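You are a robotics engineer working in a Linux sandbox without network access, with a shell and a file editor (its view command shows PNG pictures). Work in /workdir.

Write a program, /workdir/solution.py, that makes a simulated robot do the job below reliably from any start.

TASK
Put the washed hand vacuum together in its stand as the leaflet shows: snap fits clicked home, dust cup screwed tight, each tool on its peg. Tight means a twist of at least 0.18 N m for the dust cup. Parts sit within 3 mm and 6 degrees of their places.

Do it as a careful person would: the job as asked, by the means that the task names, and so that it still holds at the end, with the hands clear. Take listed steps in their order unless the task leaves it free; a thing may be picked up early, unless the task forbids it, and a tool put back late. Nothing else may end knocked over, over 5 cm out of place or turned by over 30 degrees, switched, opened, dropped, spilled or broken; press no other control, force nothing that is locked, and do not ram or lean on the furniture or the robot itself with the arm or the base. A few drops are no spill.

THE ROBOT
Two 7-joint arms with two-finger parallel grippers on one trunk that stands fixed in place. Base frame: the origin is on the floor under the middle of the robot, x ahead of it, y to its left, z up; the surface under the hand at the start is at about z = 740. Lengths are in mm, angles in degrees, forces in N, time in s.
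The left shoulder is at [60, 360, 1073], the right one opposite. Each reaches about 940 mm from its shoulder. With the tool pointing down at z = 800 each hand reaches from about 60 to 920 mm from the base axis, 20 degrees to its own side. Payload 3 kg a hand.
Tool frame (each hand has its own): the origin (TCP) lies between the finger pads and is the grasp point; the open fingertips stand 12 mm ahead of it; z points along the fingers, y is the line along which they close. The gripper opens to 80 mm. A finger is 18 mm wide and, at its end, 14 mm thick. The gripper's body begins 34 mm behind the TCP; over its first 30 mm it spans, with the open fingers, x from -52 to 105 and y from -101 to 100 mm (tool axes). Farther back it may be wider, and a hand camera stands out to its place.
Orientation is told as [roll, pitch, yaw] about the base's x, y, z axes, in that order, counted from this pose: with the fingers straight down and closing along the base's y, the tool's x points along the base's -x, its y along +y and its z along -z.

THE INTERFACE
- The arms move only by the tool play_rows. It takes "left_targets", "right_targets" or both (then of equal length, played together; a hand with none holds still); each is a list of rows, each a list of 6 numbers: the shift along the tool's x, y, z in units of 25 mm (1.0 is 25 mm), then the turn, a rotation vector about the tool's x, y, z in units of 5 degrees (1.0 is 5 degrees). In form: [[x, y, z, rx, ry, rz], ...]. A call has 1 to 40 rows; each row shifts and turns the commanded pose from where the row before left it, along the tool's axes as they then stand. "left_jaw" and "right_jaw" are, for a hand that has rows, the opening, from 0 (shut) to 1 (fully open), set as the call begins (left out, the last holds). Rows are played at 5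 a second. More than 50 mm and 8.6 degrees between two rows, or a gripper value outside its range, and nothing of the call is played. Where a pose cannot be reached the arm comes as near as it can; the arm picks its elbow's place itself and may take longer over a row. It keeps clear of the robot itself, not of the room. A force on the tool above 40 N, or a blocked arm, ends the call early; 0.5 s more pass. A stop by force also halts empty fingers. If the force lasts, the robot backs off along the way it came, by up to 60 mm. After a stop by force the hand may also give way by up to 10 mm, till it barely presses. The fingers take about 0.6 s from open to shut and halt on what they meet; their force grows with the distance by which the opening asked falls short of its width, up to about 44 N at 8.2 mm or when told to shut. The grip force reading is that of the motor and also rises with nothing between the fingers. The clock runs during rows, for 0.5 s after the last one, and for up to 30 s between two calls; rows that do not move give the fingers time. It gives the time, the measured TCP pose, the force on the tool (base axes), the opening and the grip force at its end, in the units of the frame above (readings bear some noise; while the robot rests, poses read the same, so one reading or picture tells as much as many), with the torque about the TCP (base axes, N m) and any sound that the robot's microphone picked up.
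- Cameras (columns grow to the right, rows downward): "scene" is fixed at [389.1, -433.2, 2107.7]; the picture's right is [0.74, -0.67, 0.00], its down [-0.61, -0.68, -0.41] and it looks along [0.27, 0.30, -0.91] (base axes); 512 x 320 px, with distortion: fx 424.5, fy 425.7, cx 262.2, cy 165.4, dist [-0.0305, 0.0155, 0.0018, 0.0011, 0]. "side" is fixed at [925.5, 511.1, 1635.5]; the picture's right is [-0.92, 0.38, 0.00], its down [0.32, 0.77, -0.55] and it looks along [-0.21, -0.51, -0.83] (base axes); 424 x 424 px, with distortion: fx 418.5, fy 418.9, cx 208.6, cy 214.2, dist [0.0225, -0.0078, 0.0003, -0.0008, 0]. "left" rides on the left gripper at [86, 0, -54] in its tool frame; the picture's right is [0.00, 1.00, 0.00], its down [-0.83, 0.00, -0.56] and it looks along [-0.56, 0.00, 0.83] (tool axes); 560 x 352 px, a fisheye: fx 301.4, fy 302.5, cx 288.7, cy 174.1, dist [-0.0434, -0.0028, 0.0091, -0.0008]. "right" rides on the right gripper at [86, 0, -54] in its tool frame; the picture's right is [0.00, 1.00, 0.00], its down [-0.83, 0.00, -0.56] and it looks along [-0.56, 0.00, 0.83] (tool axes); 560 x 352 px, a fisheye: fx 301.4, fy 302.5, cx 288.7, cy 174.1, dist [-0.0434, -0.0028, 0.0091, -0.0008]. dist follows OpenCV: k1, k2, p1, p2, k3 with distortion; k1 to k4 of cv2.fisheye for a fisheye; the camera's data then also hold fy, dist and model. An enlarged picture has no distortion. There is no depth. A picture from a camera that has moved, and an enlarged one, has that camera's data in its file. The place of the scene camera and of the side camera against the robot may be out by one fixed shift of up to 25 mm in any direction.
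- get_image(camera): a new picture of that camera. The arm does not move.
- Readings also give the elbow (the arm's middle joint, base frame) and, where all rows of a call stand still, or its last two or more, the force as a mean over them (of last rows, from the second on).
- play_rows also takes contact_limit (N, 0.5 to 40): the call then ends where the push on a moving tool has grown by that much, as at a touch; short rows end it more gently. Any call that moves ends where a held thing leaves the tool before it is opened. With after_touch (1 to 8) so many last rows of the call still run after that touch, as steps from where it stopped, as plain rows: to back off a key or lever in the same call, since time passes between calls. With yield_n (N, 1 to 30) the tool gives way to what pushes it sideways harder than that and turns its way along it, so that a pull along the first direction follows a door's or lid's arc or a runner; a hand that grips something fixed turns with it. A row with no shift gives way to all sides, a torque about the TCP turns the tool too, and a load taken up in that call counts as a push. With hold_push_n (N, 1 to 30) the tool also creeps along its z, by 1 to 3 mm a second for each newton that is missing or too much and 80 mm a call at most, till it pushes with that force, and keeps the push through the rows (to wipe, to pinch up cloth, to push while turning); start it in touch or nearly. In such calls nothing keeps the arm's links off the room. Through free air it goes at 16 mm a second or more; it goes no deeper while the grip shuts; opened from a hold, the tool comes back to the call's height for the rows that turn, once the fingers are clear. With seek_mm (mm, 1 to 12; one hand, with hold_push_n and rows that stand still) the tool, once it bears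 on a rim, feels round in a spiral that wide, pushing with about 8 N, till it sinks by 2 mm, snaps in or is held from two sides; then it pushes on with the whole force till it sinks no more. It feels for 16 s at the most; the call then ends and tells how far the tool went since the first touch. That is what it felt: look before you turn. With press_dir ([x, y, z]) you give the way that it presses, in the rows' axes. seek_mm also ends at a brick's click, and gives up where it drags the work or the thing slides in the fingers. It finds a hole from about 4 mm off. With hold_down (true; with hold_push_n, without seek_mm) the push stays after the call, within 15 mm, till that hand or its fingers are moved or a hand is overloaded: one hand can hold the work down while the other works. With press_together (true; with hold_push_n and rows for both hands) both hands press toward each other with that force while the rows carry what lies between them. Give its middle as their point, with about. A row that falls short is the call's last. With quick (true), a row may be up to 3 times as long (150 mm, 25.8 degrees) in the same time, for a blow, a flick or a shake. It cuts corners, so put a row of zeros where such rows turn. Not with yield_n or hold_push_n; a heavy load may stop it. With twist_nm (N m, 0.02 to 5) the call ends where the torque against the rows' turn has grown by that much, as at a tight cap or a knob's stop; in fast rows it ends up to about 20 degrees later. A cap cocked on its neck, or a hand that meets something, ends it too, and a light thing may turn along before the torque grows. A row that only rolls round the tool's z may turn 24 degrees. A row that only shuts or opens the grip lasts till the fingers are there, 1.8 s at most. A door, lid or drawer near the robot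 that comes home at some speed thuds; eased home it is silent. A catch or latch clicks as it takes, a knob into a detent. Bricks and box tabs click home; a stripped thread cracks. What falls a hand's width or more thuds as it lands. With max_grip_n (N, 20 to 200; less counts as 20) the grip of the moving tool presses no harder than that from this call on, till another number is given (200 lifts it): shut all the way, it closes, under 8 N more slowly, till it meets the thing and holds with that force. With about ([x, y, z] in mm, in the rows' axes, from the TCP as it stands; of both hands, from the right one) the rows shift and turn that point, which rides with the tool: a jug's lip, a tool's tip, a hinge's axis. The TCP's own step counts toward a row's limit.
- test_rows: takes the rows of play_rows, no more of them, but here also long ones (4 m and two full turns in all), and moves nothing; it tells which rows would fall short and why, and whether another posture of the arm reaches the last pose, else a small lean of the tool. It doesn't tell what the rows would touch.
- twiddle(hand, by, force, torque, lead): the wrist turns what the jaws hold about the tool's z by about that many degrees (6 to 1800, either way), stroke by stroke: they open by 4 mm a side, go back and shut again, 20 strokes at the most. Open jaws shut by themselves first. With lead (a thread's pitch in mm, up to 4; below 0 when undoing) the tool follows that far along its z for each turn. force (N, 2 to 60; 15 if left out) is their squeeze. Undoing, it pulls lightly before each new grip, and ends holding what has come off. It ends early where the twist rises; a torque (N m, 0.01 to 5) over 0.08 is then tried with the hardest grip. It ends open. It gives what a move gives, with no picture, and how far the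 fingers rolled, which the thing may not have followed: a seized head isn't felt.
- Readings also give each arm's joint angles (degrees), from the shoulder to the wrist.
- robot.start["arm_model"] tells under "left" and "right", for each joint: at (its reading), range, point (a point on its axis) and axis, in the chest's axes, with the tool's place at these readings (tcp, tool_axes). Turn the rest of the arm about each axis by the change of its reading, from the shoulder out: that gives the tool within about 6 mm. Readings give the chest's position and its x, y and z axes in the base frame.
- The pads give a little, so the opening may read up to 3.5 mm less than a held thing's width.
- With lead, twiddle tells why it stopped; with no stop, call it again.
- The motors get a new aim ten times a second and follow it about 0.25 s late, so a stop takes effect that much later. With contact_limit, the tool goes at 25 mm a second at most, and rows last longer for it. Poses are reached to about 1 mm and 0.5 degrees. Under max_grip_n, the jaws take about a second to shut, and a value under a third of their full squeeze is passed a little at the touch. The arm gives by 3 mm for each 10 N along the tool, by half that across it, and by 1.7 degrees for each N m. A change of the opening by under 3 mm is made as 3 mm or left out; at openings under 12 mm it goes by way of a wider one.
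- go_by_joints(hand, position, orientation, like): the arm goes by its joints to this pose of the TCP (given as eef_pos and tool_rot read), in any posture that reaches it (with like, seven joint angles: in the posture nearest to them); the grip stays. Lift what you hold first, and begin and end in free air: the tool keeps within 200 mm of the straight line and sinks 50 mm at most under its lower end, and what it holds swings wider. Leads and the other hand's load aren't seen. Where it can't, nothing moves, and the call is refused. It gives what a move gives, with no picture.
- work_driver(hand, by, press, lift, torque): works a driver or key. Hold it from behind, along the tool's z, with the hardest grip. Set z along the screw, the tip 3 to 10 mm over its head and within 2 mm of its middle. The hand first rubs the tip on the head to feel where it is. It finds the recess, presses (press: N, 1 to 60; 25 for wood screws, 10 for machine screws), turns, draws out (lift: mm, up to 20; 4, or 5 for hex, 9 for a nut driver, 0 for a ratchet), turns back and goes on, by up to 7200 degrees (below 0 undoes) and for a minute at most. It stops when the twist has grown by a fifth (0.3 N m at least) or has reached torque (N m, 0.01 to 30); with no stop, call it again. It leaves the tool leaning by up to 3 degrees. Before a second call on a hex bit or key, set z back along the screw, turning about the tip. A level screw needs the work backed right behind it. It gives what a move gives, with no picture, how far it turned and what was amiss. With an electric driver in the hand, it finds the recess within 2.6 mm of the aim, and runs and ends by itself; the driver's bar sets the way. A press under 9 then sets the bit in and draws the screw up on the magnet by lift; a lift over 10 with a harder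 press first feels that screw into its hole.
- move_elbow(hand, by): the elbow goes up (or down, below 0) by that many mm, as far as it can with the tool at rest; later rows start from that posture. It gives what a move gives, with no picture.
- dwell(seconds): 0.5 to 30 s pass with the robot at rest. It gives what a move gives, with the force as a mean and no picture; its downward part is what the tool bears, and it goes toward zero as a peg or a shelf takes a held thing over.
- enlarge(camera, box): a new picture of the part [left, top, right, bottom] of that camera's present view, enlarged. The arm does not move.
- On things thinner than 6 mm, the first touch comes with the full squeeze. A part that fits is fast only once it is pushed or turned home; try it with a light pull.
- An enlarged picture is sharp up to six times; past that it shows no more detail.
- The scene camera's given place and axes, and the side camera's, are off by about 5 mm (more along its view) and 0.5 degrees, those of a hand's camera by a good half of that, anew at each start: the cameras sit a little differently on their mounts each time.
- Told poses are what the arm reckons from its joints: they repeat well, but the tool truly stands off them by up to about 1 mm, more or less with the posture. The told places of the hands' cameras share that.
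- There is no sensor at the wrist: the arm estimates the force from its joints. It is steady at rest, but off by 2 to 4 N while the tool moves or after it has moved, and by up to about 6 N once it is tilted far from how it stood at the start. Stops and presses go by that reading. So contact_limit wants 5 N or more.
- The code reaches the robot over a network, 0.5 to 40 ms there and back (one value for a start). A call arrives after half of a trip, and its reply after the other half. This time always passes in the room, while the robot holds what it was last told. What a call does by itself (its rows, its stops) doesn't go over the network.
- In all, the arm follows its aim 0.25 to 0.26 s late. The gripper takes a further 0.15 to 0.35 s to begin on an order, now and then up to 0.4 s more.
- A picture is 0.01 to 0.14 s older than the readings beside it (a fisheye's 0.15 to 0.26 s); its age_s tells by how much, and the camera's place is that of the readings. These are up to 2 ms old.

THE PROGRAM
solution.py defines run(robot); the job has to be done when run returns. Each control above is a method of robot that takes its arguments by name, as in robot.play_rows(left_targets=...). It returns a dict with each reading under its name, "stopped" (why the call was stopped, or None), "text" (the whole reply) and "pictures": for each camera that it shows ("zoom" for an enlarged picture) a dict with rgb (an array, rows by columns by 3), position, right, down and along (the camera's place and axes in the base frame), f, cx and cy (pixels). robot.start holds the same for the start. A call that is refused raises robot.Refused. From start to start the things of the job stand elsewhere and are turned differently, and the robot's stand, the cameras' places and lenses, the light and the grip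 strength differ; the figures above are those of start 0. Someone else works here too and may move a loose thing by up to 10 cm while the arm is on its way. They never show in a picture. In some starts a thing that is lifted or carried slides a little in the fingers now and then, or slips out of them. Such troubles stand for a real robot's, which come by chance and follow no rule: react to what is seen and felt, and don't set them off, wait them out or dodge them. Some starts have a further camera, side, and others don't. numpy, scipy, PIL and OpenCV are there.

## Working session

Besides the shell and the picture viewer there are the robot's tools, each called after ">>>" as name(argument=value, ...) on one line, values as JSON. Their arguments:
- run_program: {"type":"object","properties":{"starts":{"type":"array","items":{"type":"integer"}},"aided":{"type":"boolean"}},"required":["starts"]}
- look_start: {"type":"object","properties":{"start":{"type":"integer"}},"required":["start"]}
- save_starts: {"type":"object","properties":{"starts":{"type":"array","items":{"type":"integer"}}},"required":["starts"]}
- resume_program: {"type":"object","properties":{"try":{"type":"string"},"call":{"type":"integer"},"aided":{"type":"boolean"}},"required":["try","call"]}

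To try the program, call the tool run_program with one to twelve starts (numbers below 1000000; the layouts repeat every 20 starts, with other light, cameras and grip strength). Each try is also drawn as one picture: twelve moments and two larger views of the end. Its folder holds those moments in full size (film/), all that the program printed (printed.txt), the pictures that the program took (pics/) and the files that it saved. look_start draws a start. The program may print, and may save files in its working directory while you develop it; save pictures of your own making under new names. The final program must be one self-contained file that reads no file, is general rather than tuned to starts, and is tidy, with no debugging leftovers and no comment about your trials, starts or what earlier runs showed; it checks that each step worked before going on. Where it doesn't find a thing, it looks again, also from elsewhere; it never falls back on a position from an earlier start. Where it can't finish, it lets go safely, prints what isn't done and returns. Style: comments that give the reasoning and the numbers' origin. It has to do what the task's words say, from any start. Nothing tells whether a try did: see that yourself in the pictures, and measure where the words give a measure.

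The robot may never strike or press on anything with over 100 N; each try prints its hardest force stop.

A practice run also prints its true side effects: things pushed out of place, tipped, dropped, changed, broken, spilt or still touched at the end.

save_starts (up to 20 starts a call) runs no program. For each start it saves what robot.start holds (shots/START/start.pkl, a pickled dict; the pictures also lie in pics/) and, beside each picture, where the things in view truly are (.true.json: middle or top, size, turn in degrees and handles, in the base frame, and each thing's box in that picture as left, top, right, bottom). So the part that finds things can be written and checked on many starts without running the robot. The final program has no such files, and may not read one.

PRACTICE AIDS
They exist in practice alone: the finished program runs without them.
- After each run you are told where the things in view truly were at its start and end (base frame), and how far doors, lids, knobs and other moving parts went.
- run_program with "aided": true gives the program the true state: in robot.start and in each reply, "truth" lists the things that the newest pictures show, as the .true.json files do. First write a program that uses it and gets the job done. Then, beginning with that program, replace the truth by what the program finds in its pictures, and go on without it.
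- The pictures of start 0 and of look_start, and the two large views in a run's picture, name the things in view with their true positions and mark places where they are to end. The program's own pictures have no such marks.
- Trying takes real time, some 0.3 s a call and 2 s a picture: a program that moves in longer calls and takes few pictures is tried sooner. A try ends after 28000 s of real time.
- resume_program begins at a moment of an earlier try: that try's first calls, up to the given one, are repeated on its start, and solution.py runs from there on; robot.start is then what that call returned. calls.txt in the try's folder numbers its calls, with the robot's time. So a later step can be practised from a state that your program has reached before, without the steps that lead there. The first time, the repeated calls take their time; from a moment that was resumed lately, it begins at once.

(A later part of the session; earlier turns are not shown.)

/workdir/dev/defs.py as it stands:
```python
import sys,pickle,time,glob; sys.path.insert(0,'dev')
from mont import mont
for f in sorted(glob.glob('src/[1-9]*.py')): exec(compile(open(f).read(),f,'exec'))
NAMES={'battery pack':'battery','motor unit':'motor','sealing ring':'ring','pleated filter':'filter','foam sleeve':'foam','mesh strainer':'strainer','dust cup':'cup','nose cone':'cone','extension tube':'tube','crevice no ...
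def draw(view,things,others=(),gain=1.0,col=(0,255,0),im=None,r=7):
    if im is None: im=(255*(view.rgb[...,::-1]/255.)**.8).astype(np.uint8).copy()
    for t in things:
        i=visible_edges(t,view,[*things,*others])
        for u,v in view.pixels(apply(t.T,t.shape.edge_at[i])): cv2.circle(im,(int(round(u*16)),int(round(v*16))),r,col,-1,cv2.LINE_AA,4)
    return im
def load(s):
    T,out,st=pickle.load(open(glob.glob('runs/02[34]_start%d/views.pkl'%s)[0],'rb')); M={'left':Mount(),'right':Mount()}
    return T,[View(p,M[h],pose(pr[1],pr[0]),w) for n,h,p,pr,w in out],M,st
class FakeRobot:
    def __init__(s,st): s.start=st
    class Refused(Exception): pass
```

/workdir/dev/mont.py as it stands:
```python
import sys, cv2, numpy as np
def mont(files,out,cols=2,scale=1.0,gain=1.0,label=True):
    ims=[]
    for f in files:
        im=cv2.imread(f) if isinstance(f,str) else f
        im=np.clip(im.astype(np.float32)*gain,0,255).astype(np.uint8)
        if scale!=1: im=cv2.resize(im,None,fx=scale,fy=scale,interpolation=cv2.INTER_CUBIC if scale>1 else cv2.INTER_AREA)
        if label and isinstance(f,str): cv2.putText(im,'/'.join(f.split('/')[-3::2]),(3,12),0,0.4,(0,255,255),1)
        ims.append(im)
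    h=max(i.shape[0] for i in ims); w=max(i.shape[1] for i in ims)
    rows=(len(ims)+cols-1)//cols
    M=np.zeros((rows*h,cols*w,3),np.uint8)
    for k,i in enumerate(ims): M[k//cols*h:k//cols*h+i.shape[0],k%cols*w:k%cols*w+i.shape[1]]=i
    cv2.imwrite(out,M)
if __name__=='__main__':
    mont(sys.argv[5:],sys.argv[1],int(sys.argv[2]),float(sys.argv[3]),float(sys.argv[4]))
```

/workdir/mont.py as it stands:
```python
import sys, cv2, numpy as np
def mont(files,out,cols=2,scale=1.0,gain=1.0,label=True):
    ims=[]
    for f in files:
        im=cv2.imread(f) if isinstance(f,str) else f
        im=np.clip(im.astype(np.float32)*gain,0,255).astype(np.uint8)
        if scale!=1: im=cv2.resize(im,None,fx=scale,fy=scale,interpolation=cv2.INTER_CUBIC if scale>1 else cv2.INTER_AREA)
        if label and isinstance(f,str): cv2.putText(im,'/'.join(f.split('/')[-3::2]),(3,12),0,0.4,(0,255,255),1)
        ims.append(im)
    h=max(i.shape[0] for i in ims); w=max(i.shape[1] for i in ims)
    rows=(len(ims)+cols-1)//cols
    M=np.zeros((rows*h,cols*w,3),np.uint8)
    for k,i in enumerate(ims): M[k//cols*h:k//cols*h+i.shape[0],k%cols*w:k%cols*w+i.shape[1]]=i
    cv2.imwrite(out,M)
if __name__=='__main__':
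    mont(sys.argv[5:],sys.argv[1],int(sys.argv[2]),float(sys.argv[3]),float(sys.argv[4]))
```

```bash
cd /workdir && cat src/00_head.py src/25_catalogue.py src/26_parts.py src/27_hand.py src/40_kinematics.py; cat dev/debug.py lg.sh build.sh dev/ed.py
```

```text
"""Puts the hand vacuum together in its stand, in the order of the leaflet."""
# How each paint looks against the table top, which is the white card for every picture. The numbers
# are logarithms: brightness, red over green, blue over green, then the spread of brightness and of hue.
PAINTS = dict(
    black=(-1.3, 0.0, 0.02, 0.27, 0.08), dark=(-1.0, 0.0, 0.0, 0.45, 0.07), grey=(-0.52, -0.01, 0.03, 0.22, 0.06),
    steel=(-0.45, 0.03, -0.01, 0.4, 0.07), striped=(-0.5, 0.03, -0.02, 0.35, 0.07), white=(-0.2, 0.02, -0.01, 0.28, 0.06),
    gold=(-0.75, 0.15, -0.4, 0.3, 0.13), orange=(-0.8, 0.55, -0.52, 0.3, 0.13), wood=(-0.5, 0.2, -0.31, 0.3, 0.08),
    blue=(-1.0, -0.4, 0.45, 0.55, 0.18), teal=(-1.1, -0.5, 0.0, 0.3, 0.2))

# Outlines as (radius, height, paint), measured in enlarged pictures of the parts. Each part stands
# as it does in the finished vacuum, with its foot at height 0.
SOCKET_X = -95                                                      # along the stand, from its middle
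PEG_X = dict(tube=-25, crevice=20, brush=65, mattress=110)          # the leaflet's view from above
TOOL_BORE = [(0, 22, "dark"), (9.5, 22, "dark")]
OUTLINES = dict(
    battery=[(0, 0, "black"), (23, 0, "black"), (24.6, 1.8, "black"), (24.6, 57.8, "black"), (19.1, 57.8, "black"),
             (19.1, 65.9, "black"), (17.6, 68, "black"), (12, 68, "gold"), (8, 68, "black"), (0, 68, "black")],
    motor=[(0, 12, "dark"), (19.4, 12, "dark"), (19.4, 2, "dark"), (20.4, 0, "white"), (24.6, 0, "white"),
           (24.6, 17.1, "striped"), (24.6, 27.6, "white"), (24.6, 55, "white"), (20.2, 55, "grey"), (20.2, 69.5, "grey"),
           (19.7, 70, "grey"), (6, 70, "grey"), (6, 78.7, "grey"), (4.5, 82, "grey"), (0, 82, "grey")],
    ring=[(21, 0, "orange"), (24.6, 0, "orange"), (24.6, 5, "orange"), (21, 5, "orange")],
    filter=[(0, 14, "dark"), (6.1, 14, "dark"), (6.1, 2, "dark"), (7.4, 0, "grey"), (12.7, 0, "grey"),
            (12.7, 4.1, "white"), (12.7, 36, "grey"), (12.7, 38.3, "grey"), (11.6, 40, "grey"), (0, 40, "grey")],
    foam=[(13, 0, "blue"), (16.3, 0, "blue"), (16.3, 36, "blue"), (13, 36, "blue")],
    strainer=[(0, 42, "dark"), (17.7, 42, "dark"), (17.7, 0, "steel"), (19.6, 0, "steel"), (19.6, 5, "striped"),
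              (19.6, 37, "steel"), (19.6, 42.3, "steel"), (18.6, 45, "steel"), (0, 45, "steel")],
    cup=[(21.7, 0, "dark"), (24.7, 0, "dark"), (24.7, 7, "grey"), (24.7, 62.7, "grey"), (14, 62.7, "grey"),
         (14, 70.3, "grey"), (12.6, 72, "grey"), (8, 72, "dark"), (8, 60, "grey"), (21.7, 60, "grey")],
    cone=[(16, 0, "white"), (24.6, 0, "white"), (24.6, 12, "white"), (11, 29.2, "white"), (9.1, 29.2, "white"),
          (9.1, 38, "white"), (6.4, 38, "dark"), (6.4, 11, "dark"), (14.5, 11, "dark")],
    tube=[(10, 0, "white"), (12.6, 0, "white"), (12.6, 24, "white"), (11.6, 85, "white"), (9.1, 85, "white"),
          (9.1, 100, "white"), (6.4, 100, "dark"), (6.4, 22, "dark"), (9.5, 22, "dark")],
    crevice=TOOL_BORE + [(10, 0, "black"), (12.5, 0, "black"), (12.5, 24, "black"), (4.8, 40, "black", 6.8, 1.2),
                         (3.2, 85, "black", 7.3, 0.9), (0, 85, "black")],
    brush=TOOL_BORE + [(10, 0, "teal"), (12.5, 0, "teal"), (12.5, 24, "teal"), (15, 32, "teal"), (13.6, 32, "black"),
                       (16.6, 52, "black"), (0, 52, "black")],
    mattress=TOOL_BORE + [(10, 0, "grey"), (12.5, 0, "grey"), (12.5, 24, "grey"), (4.4, 52, "grey", 2.7, 23),
                          (4.4, 58, "grey", 2.7, 23), (0, 58, "grey")],
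    boss=[(0, 0, "wood"), (21.5, 0, "wood"), (21.5, 12, "wood"), (20.4, 12, "wood"), (18, 16, "wood"), (0, 16, "wood")])
PLATE = [(0, 0, "grey"), (20, 0, "grey", 120, 40), (20, 18, "grey", 120, 40), (18, 20, "grey", 120, 40), (0, 20, "grey")]
SOCKET = [(25.3, 20, "grey"), (31.4, 20, "grey"), (29.5, 46, "grey"), (26.9, 46, "dark")]
PEG = [(0, 20, "grey"), (9, 20, "grey"), (9, 36.5, "grey"), (7, 41, "grey"), (0, 41, "grey")]
TRAY = [(0, 0, "wood"), (10, 0, "wood", 100, 125), (10, 10, "wood", 100, 125), (5, 10, "wood", 100, 125),
        (5, 6, "wood", 100, 125), (0, 6, "wood")]


def panel(width, length, thickness, middle):
    half = (width / 2 - 1, length / 2 - 1)
    return Solid([(0, 0, "white"), (1, 0, "white", *half), (1, thickness, "white", *half), (0, thickness, "white")],
                 (*middle, 0), spacing=5)


SHAPES = {name: Shape(Solid(outline)) for name, outline in OUTLINES.items()}
SHAPES["tray"] = Shape(Solid(TRAY, spacing=4))
SHAPES["stand"] = Shape(Solid(PLATE, spacing=3), Solid(SOCKET, (SOCKET_X, 0, 0)),
                        *(Solid(PEG, (x, 0, 0)) for x in PEG_X.values()))
# The leaflet is an A3 board that leans back; the inner panels stand for the lines of its printed grid.
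SHAPES["leaflet"] = Shape(panel(420, 297, 2, (0, 148.5)), panel(404, 86, 2.6, (0, 138)), panel(202, 258, 2.6, (0, 138)),
                          panel(404, 258, 2.3, (0, 138)), panel(92, 39, 2.6, (151, 43)))
LEAFLET_LEAN = turn(X, 60)


@functools.lru_cache(maxsize=None)
def oval(name, squeeze):
    """A soft part that the pads have made narrower by `squeeze` mm. Its girth stays the same."""
    return Shape(Solid([(r - squeeze / 2, z, paint, squeeze * math.pi / 4, 0) for r, z, paint in OUTLINES[name]]))

# onto: what the part is lined up with. seat: height of its foot over the stand's underside when it is
# home. travel: how far above that it first reaches over what is there. snug: how far above that it
# meets the rim that it has to get past. snaps: it has to be pressed. pinches: heights on the part at
# which the pads may take it, best first; a second number is the heading along which the fingers must
# close on a flat nozzle.
Part = namedtuple("Part", "onto seat travel snug snaps pinches")
PARTS = dict(       # in the leaflet's order; the tools from the outermost peg in, so none is reached over
    battery=Part("stand", 20, 26, 26, False, (46, 36, 26)),
    motor=Part("battery", 78, 10, 10, True, (48, 38, 28, 18)),
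    ring=Part("motor", 133, 27, 15, False, (-0.5, 7.8)),
    filter=Part("motor", 148, 12, 12, True, (24, 17, 31)),
    foam=Part("filter", 148, 40, 40, False, (30, 22)),
    strainer=Part("foam", 148, 40, 36, False, (34, 24)),
    cup=Part("strainer", 142, 51, 45, False, (50, 40, 28, 18)),
    cone=Part("cup", 201, 10, 10, True, (8.5, 35.5)),
    mattress=Part("stand", 20, 21, 21, False, ((56, 90), (56, 0))),
    brush=Part("stand", 20, 21, 21, False, (40, 17)),
    crevice=Part("stand", 20, 21, 21, False, ((70, 0), (58, 0), (76, 0))),
    tube=Part("stand", 20, 21, 21, False, (72, 91.5, 56)))
SOFT = ("ring", "foam")     # they are pinched lightly, and they fit either way up
CUP_THREAD = 4.0        # mm: the thread's pitch, and about how far the cup sinks from its first turn to tight

TABLE_Z = 740.0
FLOORS = dict(tray=6, stand=20)                 # how high things stand on these
BOSS_SEAT = 12                                  # the ring waits on a boss, this far over its tray's floor
WORK_AREA = ((450, 990), (-620, 620))           # x and y of the table within the arms' reach
OVERHEAD = 865.0                                # above this, no loose part can be met (the tube is 100 mm tall)


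# ======================================================================================
# The hand's own shape, in its tool frame
# ======================================================================================

DOWN = pose(np.diag([-1.0, 1.0, -1.0]))     # the tool at roll, pitch and yaw zero
PAD = 6.0               # parts are pinched this far ahead of the TCP, so the fingertips overhang by 6 mm only
CAMERA = np.array([86.0, 0, -54])
MOUNT_SLACK = np.array([3, 3, 5, 0.006, 0.006, 0.006])      # a hand camera's told error: mm, then radians

# Boxes as [low corner, high corner]: the palm, a bracket, the camera and its rod.
BODY_BOXES = np.array([[[-22, -101, -108], [22, 101, -34]], [[-52, -17, -82], [-22, 17, -44]],
                       [[72, -15, -82], [110, 15, -44]], [[22, -8, -98], [80, 8, -64]]], float)
# One finger from its pad's face outward: it grows wider and thicker toward the palm.
FINGER_BOXES = np.array([[[-9, 0, -6.5], [9, 14, 12]], [[-10.5, 3, -22], [10.5, 22, -6.5]],
                         [[-13, 3, -34], [13, 27, -22]]], float)
# Balls as (x, y, z, radius) for the wrist. The arms are mirror images, so its bump is on both sides here.
WRIST_BALLS = np.array([[0, 0, -125, 48], [-38, 38, -128, 36], [-38, -38, -128, 36], [0, 0, -170, 52], [0, 0, -215, 52]])


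def finger_boxes(opening):
    one = FINGER_BOXES + (0, opening / 2, 0)
    return np.concatenate([one, np.sort(one * (1, -1, 1), axis=1)])


def box_balls(boxes, spacing, margin):
    """Small balls all over the boxes' faces; their radius is the distance to keep."""
    balls = []
    for low, high in boxes:
        marks = [np.linspace(a, b, math.ceil((b - a) / spacing) + 1) for a, b in zip(low, high)]
        grid = np.stack(np.meshgrid(*marks), -1).reshape(-1, 3)
        faces = grid[np.any(np.isclose(grid, low) | np.isclose(grid, high), 1)]
        balls.append(np.c_[faces, np.full(len(faces), margin)])
    return np.concatenate(balls)


@functools.lru_cache(maxsize=None)
def hand_balls(opening):
    """The whole hand. Parts are known to about 1 mm; the body, far from the pinch, gets more room."""
    return np.concatenate([box_balls(finger_boxes(opening), 6, 1.2), box_balls(BODY_BOXES, 11, 5),
                           WRIST_BALLS + (0, 0, 0, 5)])


def placed(balls, poses):
    """Balls given in the tool frame, at each of the tool's poses."""
    centres = balls[:, :3] @ poses[:, :3, :3].transpose(0, 2, 1) + poses[:, None, :3, 3]
    return np.concatenate([centres, np.broadcast_to(balls[:, 3:], (*centres.shape[:2], 1))], 2)


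def gaps(balls, others):
    """The room between each of the balls and each of the others."""
    return np.linalg.norm(balls[..., None, :3] - others[:, :3], axis=-1) - balls[..., 3:] - others[:, 3]


def raised(T, mm):
    return shift(0, 0, mm) @ T


# ======================================================================================
# Arm kinematics
# ======================================================================================

class Chain:
    """One arm's joints, from the model in robot.start. Works on many postures at once."""

    def __init__(self, model, chest, outward):
        self.outward = outward
        self.zero = np.array(model["at"], float)
        self.low, self.high = np.array(model["range"], float).T
        self.point = apply(chest, np.array(model["point"], float))
        self.axis = unit(np.array(model["axis"], float) @ chest[:3, :3].T)
        self.tool = chest @ pose(Rotation.from_matrix(np.transpose(model["tool_axes"])).as_matrix(), model["tcp"])
        self.cross = np.array([np.cross(np.eye(3), a) for a in self.axis])

    def forward(self, joints):
        """Tool poses (n, 4, 4), and each joint's point and axis (n, 7, 3)."""
        q = np.radians(joints - self.zero)[..., None, None]
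        turns = np.eye(3) + np.sin(q) * self.cross + (1 - np.cos(q)) * (self.cross @ self.cross)
        R, t = np.broadcast_to(np.eye(3), (len(joints), 3, 3)), np.zeros((len(joints), 3))
        points, axes = [], []
        for j in range(7):
            points.append(R @ self.point[j] + t)
            axes.append(R @ self.axis[j])
            R = R @ turns[:, j]
            t = points[-1] - R @ self.point[j]
        T = np.tile(np.eye(4), (len(joints), 1, 1))
        T[:, :3, :3], T[:, :3, 3] = R @ self.tool[:3, :3], R @ self.tool[:3, 3] + t
        return T, np.stack(points, 1), np.stack(axes, 1)

    def link_balls(self, joints):
        """Balls (n, 9, 4) round the arm from the wrist to the upper arm, with 10 mm to spare."""
        T, points, axes = self.forward(joints)
        wrist, elbow = points[:, 5], points[:, 3]
        back, plate = unit(elbow - wrist), -self.outward * axes[:, 5]       # the forearm bulges to one side
        balls = [(wrist, 60), ((wrist + T[:, :3, 3] - 207 * T[:, :3, 2]) / 2, 55), (wrist + 82 * plate, 50),
                 (wrist + 82 * plate + 70 * back, 45), (wrist + 65 * plate + 145 * back, 50),
                 (wrist + 25 * plate + 220 * back, 60), (wrist + 300 * back, 70), (elbow, 75),
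                 ((elbow + points[:, 1]) / 2, 80)]
        return np.stack([np.c_[centre, np.full(len(centre), radius + 10)] for centre, radius in balls], 1)

    def solve(self, goals, seeds, rounds=40, margin=4.0):
        """Damped least squares from the seeds, `margin` degrees inside the joints' ranges.

        Gives the postures, and which of them reach their goals.
        """
        q = np.array(np.broadcast_to(seeds, (len(goals), 7)), float)
        low, high = self.low + margin, self.high - margin
        live = np.arange(len(q))
        for _ in range(rounds):
            T, points, axes = self.forward(q[live])
            # 200 mm count as much as one radian: the hand's length from the wrist.
            error = np.c_[(goals[live, :3, 3] - T[:, :3, 3]) / 200,
                          rotvec(goals[live, :3, :3] @ T[:, :3, :3].transpose(0, 2, 1))]
            size = np.linalg.norm(error, axis=1)
            go = size > 0.002
            live, error, size = live[go], error[go], size[go]
            if not len(live):
                break
            J = np.concatenate([np.cross(axes[go], T[go, None, :3, 3] - points[go]) / 200, axes[go]], 2)
            for _ in range(2):      # a joint that the step would take out of its range drops out
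                damping = (0.001 + 0.05 * size ** 2)[:, None, None] * np.eye(6)
                step = np.degrees(J @ np.linalg.solve(J.transpose(0, 2, 1) @ J + damping, error[..., None]))[..., 0]
                J = J * ~(((q[live] <= low) & (step < 0)) | ((q[live] >= high) & (step > 0)))[..., None]
            step *= np.minimum(1, 25 / np.maximum(np.abs(step).max(1, keepdims=True), 1e-9))
            q[live] = np.clip(q[live] + step, low, high)
        reached = np.ones(len(q), bool)
        reached[live] = False
        return q, reached



# ---- debug ----
import time as _time, traceback as _tb, pickle as _pk
_NAMES={'battery pack':'battery','motor unit':'motor','sealing ring':'ring','pleated filter':'filter','foam sleeve':'foam','mesh strainer':'strainer','dust cup':'cup','nose cone':'cone','extension tube':'tube','crevice nozzle':'crevice','dusting brush':'brush','mattress nozzle':'mattress','vacuum stand':'stand'}
_truth={}; _n=[0,0]; _f=[None]; _job=[None]
def _log(*a):
    if _f[0] is None: _f[0]=open('log.txt','w')
    print(*a,file=_f[0],flush=True)
def _r(v,d=1): return np.round(np.asarray(v,float),d).tolist()
_call=Link.call
def _dcall(self,control,**a):
    _n[0]+=1
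    try: r=_call(self,control,**a)
    except Trouble as e: _log(_n[0],control,'REFUSED',e,a); raise
    for t in r.get('truth') or []: _truth[_NAMES.get(t['name'])]=t
    if 'left_eef_pos' in r:
        h=a.get('hand') or ('left' if 'left_targets' in a else 'right')
        extra=[l for l in r['text'].split('\n') if l.startswith('heard')]
        _log(_n[0],control[:4],h[0],'n%d'%len(a.get(h+'_targets',[])),r[h+'_eef_pos'],_r(r[h+'_tool_rot'],1),'F',r[h+'_wrist_force'],'Tz',r[h+'_torque'][2],'w',r[h+'_gripper_width'],r[h+'_grip_force'],(r['stopped'] or '')[:110],*extra, *([_r(np.array(r[h+'_joint angles'])-a['like'],0)] if 'like' in a and np.abs(np.array(r[h+'_joint angles'])-a['like']).max()>5 else []))
    return r
Link.call=_dcall
_refit=refit
def refit(thing,views,slack,others=(),axes=np.eye(3)):
    T0=thing.T; c0=thing.centre
    share=_refit(thing,views,slack,others,axes); _n[1]+=1
    t=_truth.get(thing.name)
    _log('   fit',_n[1],thing.name,'share %.2f'%share,'at',_r(thing.centre),'tilt %.1f'%angle(thing.axis,Z),'moved',_r(thing.centre-c0),'%.1f deg'%apart(T0,thing.T)[1],*(['| truth',_r(t['centre'],0),t['tilt'],'err',_r(thing.centre-t['centre'])] if t else []))
    v=views[-1]; im=(255*(v.rgb[...,::-1]/255.)**.7).astype(np.uint8).copy()
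    for u,w in v.pixels(apply(thing.T,thing.shape.edge_at[visible_edges(thing,v,others)]))[::2]: cv2.circle(im,(int(round(u*16)),int(round(w*16))),12,(0,255,0),-1,cv2.LINE_AA,4)
    cv2.putText(im,'%d %s %.2f'%(_n[1],thing.name,share),(5,20),0,.7,(0,255,255),2)
    cv2.imwrite('fit%03d.jpg'%_n[1],im)
    _pk.dump((thing.name,T0,thing.T,[(cv2.imencode('.png',v.rgb)[1],{k:x for k,x in v.picture.items() if k!='rgb'},v.mount.T,v.tool,v.opening) for v in views],slack,[(o.name,o.T) for o in others if o is not thing],axes,t),open('fit%03d.pkl'%_n[1],'wb'))
    return share
def _wrap(name):
    f=getattr(Job,name)
    def g(self,*a,**k):
        _job[0]=self
        _log('>>',name,*[x if isinstance(x,str) else x.side for x in a if isinstance(x,(str,Arm))],*['cost %.1f rise %d %d grasp %s'%(x.cost,x.source.rise,x.target.rise,_r(np.r_[x.grasp.T[:3,3],x.grasp.T[:3,2]],2)) for x in a if isinstance(x,Move)],'cpu %.0f'%_time.process_time())
        try: r=f(self,*a,**k)
        except Trouble as e: _log('!! TROUBLE in',name,e); raise
        if isinstance(r,(bool,np.bool_)): _log('<<',name,r)
        if name=='survey':
            for n,t in self.bench.things.items(): _log('   map',n,_r(t.centre),round(angle(t.axis,Z)),*([_r(t.centre-_truth[n]['centre'])] if n in _truth else []))
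        if name in('survey','install','screw_cup'):
            _pk.dump((_n[0],{k:(t.name,t.T) for k,t in self.bench.things.items()},self.bench.seated,[a.mount.T for a in self.arms],(self.tight,self.bench.screwed,self.link.sounds)),open('state%04d.pkl'%_n[0],'wb'))
        return r
    setattr(Job,name,g)
for _m in 'survey check_ends check_seated search secure take put_down insert press tamp install screw_cup recover'.split(): _wrap(_m)
#!/bin/bash
# lg.sh RUN [from-regex] [to-regex] : compact log (no hops, no survey moves)
awk -v a="${2:-.}" -v b="${3:-NEVER}" '$0~a{p=1} p&&n++>0&&$0~b{exit} p' runs/$1/log.txt | grep -v '^[0-9]* go_b' | awk '/>> survey/{s=1;print;next} /^(>>|!!|   )/{s=0} !s' | sed -e 's/the force on the tool changed by as much as was asked.*/CONTACT/' -e 's/ | truth / T/' -e 's/share //' -e 's/, /,/g' | cut -c1-170
#!/bin/bash
cd /workdir
python - "$@" <<'P'
import glob,sys
parts=[open(f).read().strip('\n') for f in sorted(glob.glob('src/[0-9]*.py'))]
s=parts[0]+'\n'+'\n\n\n'.join(parts[1:])+'\n'
for extra in sys.argv[1:]: s+=open('dev/%s.py'%extra).read()
compile(s,'solution.py','exec'); open('solution.py','w').write(s)
P
def sub(p,old,new,count=1):
    s=open(p).read(); assert old in s,(p,old); open(p,'w').write(s.replace(old,new,count))
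def between(p,a,b,new):
    s=open(p).read(); i=s.index(a); j=s.index(b,i) if b else len(s); open(p,'w').write(s[:i]+new+s[j:])
J='src/80_job.py'; B='src/60_bench.py'; P='src/70_planner.py'; A='src/50_arm.py'; V='src/30_views.py'; F='src/35_finder.py'
```

```bash
cd /workdir && cat src/10_geometry.py src/20_solids.py | head -250; ls runs | tail -12; for s in 8 11 13 23; do echo == $s; cat runs/034_start$s/printed.txt | head -30; done
```

```text
import copy
import functools
import itertools
import math
from collections import defaultdict, namedtuple

import cv2
import numpy as np
from scipy.ndimage import maximum_filter, minimum_filter
from scipy.spatial.transform import Rotation

# ======================================================================================
# Poses: 4 x 4 matrices, lengths in mm, angles in degrees
# ======================================================================================

X, Y, Z = np.eye(3)


def unit(v):
    return v / np.maximum(np.linalg.norm(v, axis=-1, keepdims=True), 1e-9)


def pose(axes=np.eye(3), at=(0, 0, 0)):
    T = np.eye(4)
    T[:3, :3], T[:3, 3] = axes, at
    return T


def shift(*v):
    return pose(at=v[0] if len(v) == 1 else v)


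def turn(axis, degrees):
    return pose(Rotation.from_rotvec(np.asarray(axis) * math.radians(degrees)).as_matrix())


def inverse(T):
    return pose(T[:3, :3].T, -T[:3, :3].T @ T[:3, 3])


def apply(T, points):
    return points @ T[:3, :3].T + T[:3, 3]


def about(T, centre):
    """The motion T, its turn taken round `centre`."""
    return shift(centre) @ T @ shift(-np.asarray(centre))


def nudge(step):
    """A small motion from six numbers: a shift in mm, then a rotation vector in radians."""
    return pose(Rotation.from_rotvec(step[3:]).as_matrix(), step[:3])


def rotvec(axes):
    return Rotation.from_matrix(axes).as_rotvec()


def angle(a, b):
    return math.degrees(math.acos(np.clip(unit(a) @ unit(b), -1, 1)))


def swing(a, b):
    """The shortest turn that takes direction a to direction b."""
    return turn(unit(np.cross(a, b)), angle(a, b))


def heading(v):
    return math.degrees(math.atan2(v[1], v[0]))


def apart(A, B):
    """Distance and angle between two poses."""
    return (np.linalg.norm(A[:3, 3] - B[:3, 3]),
            math.degrees(np.linalg.norm(rotvec(A[:3, :3].T @ B[:3, :3]))))


def between(A, B, share):
    return pose(A[:3, :3] @ Rotation.from_rotvec(share * rotvec(A[:3, :3].T @ B[:3, :3])).as_matrix(),
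                A[:3, 3] + share * (B[:3, 3] - A[:3, 3]))


# ======================================================================================
# Shapes
# ======================================================================================

class Solid:
    """A turned body round the z axis.

    The outline is a closed list of (radius, height, paint), running up the outside and down the
    inside; the paint is that of the band that begins there. Two more numbers in a row pull that
    section apart along x and y into a rounded rectangle (flat nozzles, plates).
    """
    CELL, PAD = 0.25, 8.0       # grid and border of the distance map of the section

    def __init__(self, outline, at=(0, 0, 0), spacing=1.5):
        self.at = np.array(at, float)
        self.rows = np.array([(r, z, *(more or (0, 0))) for r, z, _, *more in outline], float)
        self.paints = [row[2] for row in outline]
        self._map_section()
        self._sample_surface(spacing)

    def _map_section(self):
        r, z = self.rows[:, 0], self.rows[:, 1]
        self.floor = z.min() - self.PAD
        size = np.array([z.max() + self.PAD - self.floor, r.max() + 2 * self.PAD]) / self.CELL
        mask = np.zeros(size.astype(int) + 1, np.uint8)
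        # The section is drawn across the axis, so that the axis doesn't count as a surface.
        corners = np.c_[np.where(r > 0, r + self.PAD, 0), z - self.floor] / self.CELL
        cv2.fillPoly(mask, [np.round(corners).astype(np.int32)], 1)
        outside, inside = (cv2.distanceTransform(m, cv2.DIST_L2, 5) for m in (1 - mask, mask))
        self.section = (outside - np.maximum(inside - 1, 0)) * self.CELL
        outer = self.rows[r > 0]
        self.stretch = outer[np.argsort(outer[:, 1], kind="stable")][:, 1:] if outer[:, 2:].any() else None

    def distance(self, points):
        """Distance of points from the surface, below zero inside."""
        x, y, z = np.moveaxis(points - self.at, -1, 0)
        if self.stretch is not None:
            heights, along_x, along_y = self.stretch.T
            x = np.maximum(np.abs(x) - np.interp(z, heights, along_x), 0)
            y = np.maximum(np.abs(y) - np.interp(z, heights, along_y), 0)
        row, col = (z - self.floor) / self.CELL, (np.hypot(x, y) + self.PAD) / self.CELL
        i, j = np.clip(row, 0, self.section.shape[0] - 1), np.minimum(col, self.section.shape[1] - 1)
        near = self.section[(i + 0.5).astype(int), (j + 0.5).astype(int)]
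        beyond = np.hypot(row - i, col - j) * self.CELL
        return np.where(beyond > 0, np.maximum(np.hypot(near, beyond), near + 0.8 * beyond), near)

    def _sample_surface(self, spacing):
        """Points on the edges of a fine mesh, each with the normals of the two faces that meet there."""
        quarter = np.linspace(0, 90, 13)
        phi = np.radians(np.concatenate([quarter + 90 * k for k in range(4)]))
        corner = np.repeat([[1, 1], [-1, 1], [-1, -1], [1, -1]], len(quarter), axis=0)
        ray = np.c_[np.cos(phi), np.sin(phi)]
        mesh = np.array([np.c_[r * ray + corner * (max(ex, 1e-3), max(ey, 1e-3)), np.full(len(phi), z)]
                         for r, z, ex, ey in self.rows]) + self.at
        round_ = np.roll(mesh, -1, 1) - mesh
        up = np.roll(mesh, -1, 0) - mesh
        normal = unit(np.cross(unit(round_) + unit(np.roll(round_, -1, 0)), up + np.roll(up, -1, 1)))
        edges, faces = [], []
        for i, (r, *_) in enumerate(self.rows):
            if r > 0:
                length = np.r_[0, np.cumsum(np.linalg.norm(round_[i], axis=1))]
                s = np.arange(spacing / 2, length[-1], spacing)
                k = np.searchsorted(length, s) - 1
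                tangent = unit(round_[i, k])
                sharp = (np.sum(normal[i, k] * normal[i - 1, k], 1) < math.cos(math.radians(28))) \
                    | (self.paints[i] != self.paints[i - 1])
                edges.append((mesh[i, k] + tangent * (s - length[k])[:, None], tangent,
                              normal[i, k], normal[i - 1, k], sharp, np.full(len(k), i)))
            if r > 0 or self.rows[(i + 1) % len(self.rows), 0] > 0:
                count = math.ceil(np.linalg.norm(up[i], axis=1).max() / spacing)
                for share in (np.arange(count) + 0.5) / count:
                    points = mesh[i] + share * up[i]
                    edges.append((points, unit(up[i]), normal[i], np.roll(normal[i], 1, 0),
                                  np.zeros(len(phi), bool), np.full(len(phi), i + share)))
                    for part in np.arange(0.5, 8) / 8:
                        faces.append((points + part * (round_[i] + share * (np.roll(up[i], -1, 0) - up[i])),
                                      normal[i], np.full(len(phi), list(PAINTS).index(self.paints[i])),
                                      np.linalg.norm(round_[i] * (1 - share) + round_[(i + 1) % len(mesh)] * share, axis=1)
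                                      * np.linalg.norm(up[i], axis=1) / count))
        self.edges = [np.concatenate(column) for column in zip(*edges)]
        self.faces = [np.concatenate(column) for column in zip(*faces)]


class Shape:
    """One or more solids that make up a thing."""

    def __init__(self, *solids):
        self.solids = solids
        self.edge_at, self.tangent, self.normal_a, self.normal_b, self.sharp, self.row = (
            np.concatenate(column) for column in zip(*(s.edges for s in solids)))
        at, normal, paint, area = (np.concatenate(column) for column in zip(*(s.faces for s in solids)))
        # 1200 points spread by area serve for colours and for clearances.
        pick = np.searchsorted(np.cumsum(area) / area.sum(), np.random.default_rng(0).random(1200))
        self.skin, self.skin_normal, self.skin_paint = at[pick], normal[pick], paint[pick]
        low, high = self.edge_at.min(0), self.edge_at.max(0)
        self.middle, self.height = (low + high) / 2, high[2]
        self.bound = np.linalg.norm(self.edge_at - self.middle, axis=1).max()
        self.radius = np.hypot(*self.edge_at[:, :2].T).max()
        self.round = len(solids) == 1 and solids[0].stretch is None
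        self.sketches = {}

    def distance(self, points):
        return np.min([s.distance(points) for s in self.solids], axis=0)

    def blocks(self, points, eye):
        """Which of the points the shape hides from the eye (all in its own frame)."""
        ray = unit(eye - points)
        along = np.sum((self.middle - points) * ray, 1)
        half = np.sqrt(np.maximum(self.bound ** 2 - np.sum((self.middle - points) ** 2, 1) + along ** 2, 0))
        go, stop = np.maximum(along - half, 0.8), np.minimum(along + half, np.linalg.norm(eye - points, axis=1))
        hidden = np.zeros(len(points), bool)
        live = np.flatnonzero(go < stop)
        while len(live):
            gap = self.distance(points[live] + go[live, None] * ray[live])
            hidden[live[gap < -0.2]] = True
            go[live] += np.maximum(0.8 * gap, 1.0)
            live = live[(gap >= -0.2) & (go[live] < stop[live])]
        return hidden

    def edges_seen_from(self, eye):
        """Indices of the edge points that show: outlines, creases and changes of paint."""
        sight = eye - self.edge_at
        a, b = np.sum(sight * self.normal_a, 1) > 0, np.sum(sight * self.normal_b, 1) > 0
        index = np.flatnonzero((a != b) | (self.sharp & a))
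        return index[~self.blocks(self.edge_at[index], eye)]

    def skin_seen_from(self, eye):
        facing = np.sum(unit(eye - self.skin) * self.skin_normal, 1)
        index = np.flatnonzero(facing > 0.35)
        return index[~self.blocks(self.skin[index], eye)]

    def sketch(self, direction):
        """A few edge points and skin points that show from about this direction, for the coarse search."""
        key = tuple(np.round(4 * unit(direction)))
        if key not in self.sketches:
            eye = self.middle + 400 * unit(np.array(key))
            edges = np.random.default_rng(0).permutation(self.edges_seen_from(eye))
            self.sketches[key] = edges[:60], self.skin_seen_from(eye)[:30]
        return self.sketches[key]

    def rests(self):
        """The ways the shape can rest on a flat top, standing first: poses with its middle over the origin."""
        rests, weight = [], self.skin.mean(0)
        for roll in (0,) if self.round else (0, 90):
            turns = [turn(Y, tilt) @ turn(Z, roll) for tilt in range(0, 181, 2)]
            height = np.array([((weight - self.edge_at) @ T[2, :3]).max() for T in turns])
            for k in np.flatnonzero(height <= minimum_filter(height, 9, mode="mirror")):
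                if roll == 0 or 0 < k < len(turns) - 1:
                    middle = apply(turns[k], self.middle)
                    rests.append(shift(-middle[0], -middle[1], -(self.edge_at @ turns[k][2, :3]).min()) @ turns[k])
        return rests


033_start3
033_start4
033_start5
033_start6
033_start7
034_start10
034_start11
034_start12
034_start13
034_start14
034_start23
034_start8
== 8
the cup slipped out of the fingers
go_by_joints was refused: it found no way there; nothing moved
no camera can get near the cup
The vacuum is put together.
== 11
the mattress slipped out of the fingers
The cone isn't in its place any more.
the cup isn't where it was
The cup isn't in its place any more.
the cup isn't to be seen
no camera can get near the cup
go_by_joints was refused: it found no way there; nothing moved
the cup isn't to be seen
go_by_joints was refused: it found no way there; nothing moved
The strainer isn't in its place any more.
the strainer isn't to be seen
go_by_joints was refused: it found no way there; nothing moved
go_by_joints was refused: it found no way there; nothing moved
Not done: the strainer isn't in its place; the cup isn't in its place; the cone isn't in its place; the mattress isn't in its place; the brush isn't in its place; the crevice isn't in its place; the tube isn't in its place
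== 13
the motor isn't where it was
the cup slipped out of the fingers
the motor isn't where it was
the motor isn't where it was
the motor isn't where it was
the motor isn't where it was
The vacuum is put together.
== 23
the motor isn't where it was
the motor isn't where it was
the motor isn't where it was
the motor isn't where it was
the motor isn't where it was
the motor isn't where it was
The vacuum is put together.
```

```bash
cd /workdir && for s in 13 23; do echo == $s; grep -n -B4 "TROUBLE in screw_cup\|TROUBLE in take the motor" runs/034_start$s/log.txt | grep -v go_b | cut -c1-200 | head -40; done
```

```text
== 13
135-117 play l n4 [727.7, 64.8, 940.1] [0.2, 0.0, -29.5] F [-0.8, 3.1, -1.1] Tz -0.1 w 58.8 0.0 
137-119 play l n3 [707.6, 336.3, 905.7] [5.4, 40.1, -44.8] F [1.7, -2.1, 0.3] Tz -0.15 w 58.8 0.1 
138-   fit 21 motor share 0.19 at [700.0, 344.2, 770.8] tilt 91.8 moved [-0.9, -0.9, -0.0] 2.2 deg | truth [687.0, 332.0, 771.0] 90 err [13.0, 12.2, -0.2]
139:!! TROUBLE in take the motor isn't where it was
--
575-465 play r n3 [724.8, 67.0, 997.5] [-0.8, 86.1, 149.2] F [-4.6, -3.2, -2.8] Tz 0.19 w 61.0 0.0 
576-466 play r n11 [724.7, 67.3, 856.8] [-0.9, 86.1, 149.2] F [-5.1, -2.5, -1.9] Tz 0.22 w 61.0 0.0 
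577-   fit 104 motor share 0.84 at [728.0, 64.9, 859.2] tilt 0.4 moved [-1.9, 0.6, 0.2] 0.4 deg | truth [729.0, 65.0, 859.0] 0 err [-1.0, -0.1, 0.2]
578:!! TROUBLE in screw_cup the motor isn't where it was
--
670-543 play r n3 [723.3, 68.3, 997.4] [-1.4, 85.9, 148.2] F [-4.8, -3.4, -1.7] Tz 0.29 w 61.0 0.1 
671-544 play r n11 [723.1, 68.5, 856.3] [-1.4, 85.9, 148.2] F [-3.3, -3.2, -1.9] Tz 0.31 w 61.0 0.1 
672-   fit 110 motor share 0.83 at [727.9, 64.7, 859.3] tilt 0.4 moved [-0.5, -0.8, 0.3] 0.4 deg | truth [729.0, 65.0, 859.0] 0 err [-1.1, -0.3, 0.3]
673:!! TROUBLE in screw_cup the motor isn't where it was
--
764-620 play r n3 [723.8, 68.7, 997.6] [-0.5, 85.8, 149.2] F [-3.8, -4.0, -1.5] Tz 0.32 w 61.0 0.1 
765-621 play r n11 [723.2, 68.8, 856.9] [-0.5, 85.8, 149.2] F [-4.2, -3.7, -2.1] Tz 0.4 w 61.0 0.0 
766-   fit 116 motor share 0.84 at [728.1, 65.0, 859.2] tilt 0.4 moved [-0.4, -0.4, 0.2] 0.4 deg | truth [729.0, 65.0, 859.0] 0 err [-0.9, 0.0, 0.2]
767:!! TROUBLE in screw_cup the motor isn't where it was
--
857-696 play r n3 [722.7, 68.7, 997.7] [-2.7, 86.0, 147.1] F [-4.4, -3.2, -1.8] Tz 0.23 w 61.0 0.2 
858-697 play r n11 [723.2, 68.8, 857.0] [-2.7, 86.0, 147.1] F [-3.8, -3.0, -1.2] Tz 0.21 w 61.0 0.1 
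859-   fit 122 motor share 0.83 at [728.2, 65.1, 859.3] tilt 0.4 moved [-0.0, -0.4, 0.3] 0.4 deg | truth [729.0, 65.0, 859.0] 0 err [-0.8, 0.1, 0.3]
860:!! TROUBLE in screw_cup the motor isn't where it was
== 23
147-129 play l n3 [727.0, 356.0, 906.7] [-0.3, -10.4, 1.6] F [-0.7, -1.2, 0.4] Tz 0.02 w 58.8 0.0 
148-   fit 22 motor share 0.17 at [735.0, 356.6, 770.6] tilt 91.0 moved [-0.3, 0.2, 0.0] 0.6 deg | truth [736.0, 336.0, 771.0] 90 err [-1.0, 20.6, -0.4]
149:!! TROUBLE in take the motor isn't where it was
--
498-407 play r n3 [772.6, 65.5, 996.5] [-1.7, 86.0, 178.2] F [-1.1, -1.9, 1.5] Tz 0.11 w 61.5 0.0 
499-408 play r n11 [772.5, 65.5, 855.9] [-1.7, 86.0, 178.2] F [-2.1, -1.5, 2.1] Tz 0.11 w 61.5 0.0 
500-   fit 97 motor share 0.80 at [777.2, 65.6, 858.5] tilt 0.3 moved [-1.1, 0.2, 0.3] 0.3 deg | truth [778.0, 65.0, 859.0] 0 err [-0.8, 0.6, -0.5]
501:!! TROUBLE in screw_cup the motor isn't where it was
--
593-485 play r n3 [772.7, 64.6, 997.5] [-2.8, 86.1, -170.9] F [-2.1, -2.0, 1.3] Tz 0.18 w 61.0 0.1 
594-486 play r n11 [772.2, 64.4, 856.6] [-2.7, 86.1, -170.8] F [-2.4, -1.4, 0.8] Tz 0.04 w 61.0 0.0 
595-   fit 103 motor share 0.76 at [776.8, 65.2, 858.9] tilt 0.2 moved [-1.8, -0.8, -0.1] 0.2 deg | truth [778.0, 65.0, 859.0] 0 err [-1.2, 0.2, -0.1]
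596:!! TROUBLE in screw_cup the motor isn't where it was
--
688-563 play r n3 [772.7, 66.5, 997.1] [-0.6, 85.9, 176.0] F [-2.2, -3.0, 0.4] Tz 0.23 w 61.0 0.0 
689-564 play r n11 [771.9, 66.5, 856.3] [-0.6, 85.9, 176.0] F [-1.0, -2.8, 1.3] Tz 0.24 w 61.0 0.0 
690-   fit 109 motor share 0.81 at [776.3, 65.4, 859.0] tilt 0.3 moved [-2.3, -0.8, 0.0] 0.3 deg | truth [778.0, 65.0, 859.0] 0 err [-1.7, 0.4, 0.0]
691:!! TROUBLE in screw_cup the motor isn't where it was
--
782-640 play r n3 [772.5, 66.8, 997.6] [-0.2, 85.7, 176.6] F [-1.4, -3.0, 0.6] Tz 0.35 w 61.0 0.0 
783-641 play r n11 [772.3, 66.5, 856.4] [-0.1, 85.7, 176.7] F [-1.3, -2.7, 1.6] Tz 0.3 w 61.0 0.0 
784-   fit 115 motor share 0.80 at [776.2, 65.4, 859.0] tilt 0.2 moved [-2.4, -0.7, 0.0] 0.2 deg | truth [778.0, 65.0, 859.0] 0 err [-1.8, 0.4, 0.0]
785:!! TROUBLE in screw_cup the motor isn't where it was
--
876-717 play r n3 [772.4, 66.9, 997.1] [1.2, 86.1, 177.8] F [-1.0, -2.9, 1.8] Tz 0.28 w 61.0 0.0 
877-718 play r n11 [772.6, 66.5, 856.8] [1.4, 86.1, 178.0] F [-1.4, -1.5, 1.7] Tz 0.28 w 61.0 0.1 
878-   fit 121 motor share 0.81 at [776.7, 65.5, 859.1] tilt 0.2 moved [-2.1, -0.8, 0.1] 0.2 deg | truth [778.0, 65.0, 859.0] 0 err [-1.3, 0.5, 0.1]
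879:!! TROUBLE in screw_cup the motor isn't where it was
```

```bash
cd /workdir && cat dev/fits.py; export OMP_NUM_THREADS=1 OPENBLAS_NUM_THREADS=1; python dev/mont.py /tmp/m.jpg 4 0.6 1 runs/034_start13/fit104.jpg runs/034_start13/fit122.jpg runs/034_start23/fit097.jpg runs/034_start23/fit121.jpg; grep -n "fit.*motor" runs/034_start23/log.txt | tail -8 | cut -c1-200;  grep -n "fit.*motor" runs/034_start13/log.txt | tail -4 | cut -c1-200
```

```text
import sys,pickle,glob,re
sys.path.insert(0,'/workdir/dev')
from defs import *
def load(path):
    name,T0,T,vs,slack,others,axes,t=pickle.load(open(path,'rb'))
    views=[]
    for png,pic,m,tool,op in vs:
        mo=Mount(); mo.T=m
        views.append(View(dict(pic,rgb=cv2.imdecode(png,1)),mo,tool,op))
    return dict(name=name,T0=T0,T=T,views=views,slack=slack,others=[Thing(*o) for o in others],axes=axes,truth=t)
500:   fit 97 motor share 0.80 at [777.2, 65.6, 858.5] tilt 0.3 moved [-1.1, 0.2, 0.3] 0.3 deg | truth [778.0, 65.0, 859.0] 0 err [-0.8, 0.6, -0.5]
595:   fit 103 motor share 0.76 at [776.8, 65.2, 858.9] tilt 0.2 moved [-1.8, -0.8, -0.1] 0.2 deg | truth [778.0, 65.0, 859.0] 0 err [-1.2, 0.2, -0.1]
690:   fit 109 motor share 0.81 at [776.3, 65.4, 859.0] tilt 0.3 moved [-2.3, -0.8, 0.0] 0.3 deg | truth [778.0, 65.0, 859.0] 0 err [-1.7, 0.4, 0.0]
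784:   fit 115 motor share 0.80 at [776.2, 65.4, 859.0] tilt 0.2 moved [-2.4, -0.7, 0.0] 0.2 deg | truth [778.0, 65.0, 859.0] 0 err [-1.8, 0.4, 0.0]
878:   fit 121 motor share 0.81 at [776.7, 65.5, 859.1] tilt 0.2 moved [-2.1, -0.8, 0.1] 0.2 deg | truth [778.0, 65.0, 859.0] 0 err [-1.3, 0.5, 0.1]
983:   fit 129 motor share 0.83 at [776.5, 65.1, 859.1] tilt 0.3 moved [-1.7, -1.1, 0.1] 0.3 deg | truth [778.0, 65.0, 859.0] 0 err [-1.5, 0.1, 0.1]
985:   fit 130 motor share 0.86 at [776.4, 64.9, 859.1] tilt 0.3 moved [-0.1, -0.2, -0.0] 0.0 deg | truth [778.0, 65.0, 859.0] 0 err [-1.6, -0.1, 0.1]
986:   fit 131 motor share 0.84 at [776.5, 65.0, 859.1] tilt 0.3 moved [0.0, 0.1, -0.0] 0.0 deg | truth [778.0, 65.0, 859.0] 0 err [-1.5, -0.0, 0.1]
859:   fit 122 motor share 0.83 at [728.2, 65.1, 859.3] tilt 0.4 moved [-0.0, -0.4, 0.3] 0.4 deg | truth [729.0, 65.0, 859.0] 0 err [-0.8, 0.1, 0.3]
953:   fit 128 motor share 0.83 at [727.5, 64.9, 859.2] tilt 0.4 moved [-0.6, -0.6, 0.2] 0.4 deg | truth [729.0, 65.0, 859.0] 0 err [-1.5, -0.1, 0.2]
955:   fit 129 motor share 0.87 at [727.8, 65.1, 859.3] tilt 0.4 moved [0.3, 0.1, 0.1] 0.0 deg | truth [729.0, 65.0, 859.0] 0 err [-1.2, 0.1, 0.3]
956:   fit 130 motor share 0.82 at [727.7, 65.0, 859.3] tilt 0.4 moved [-0.1, -0.1, 0.0] 0.0 deg | truth [729.0, 65.0, 859.0] 0 err [-1.3, 0.0, 0.3]
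```

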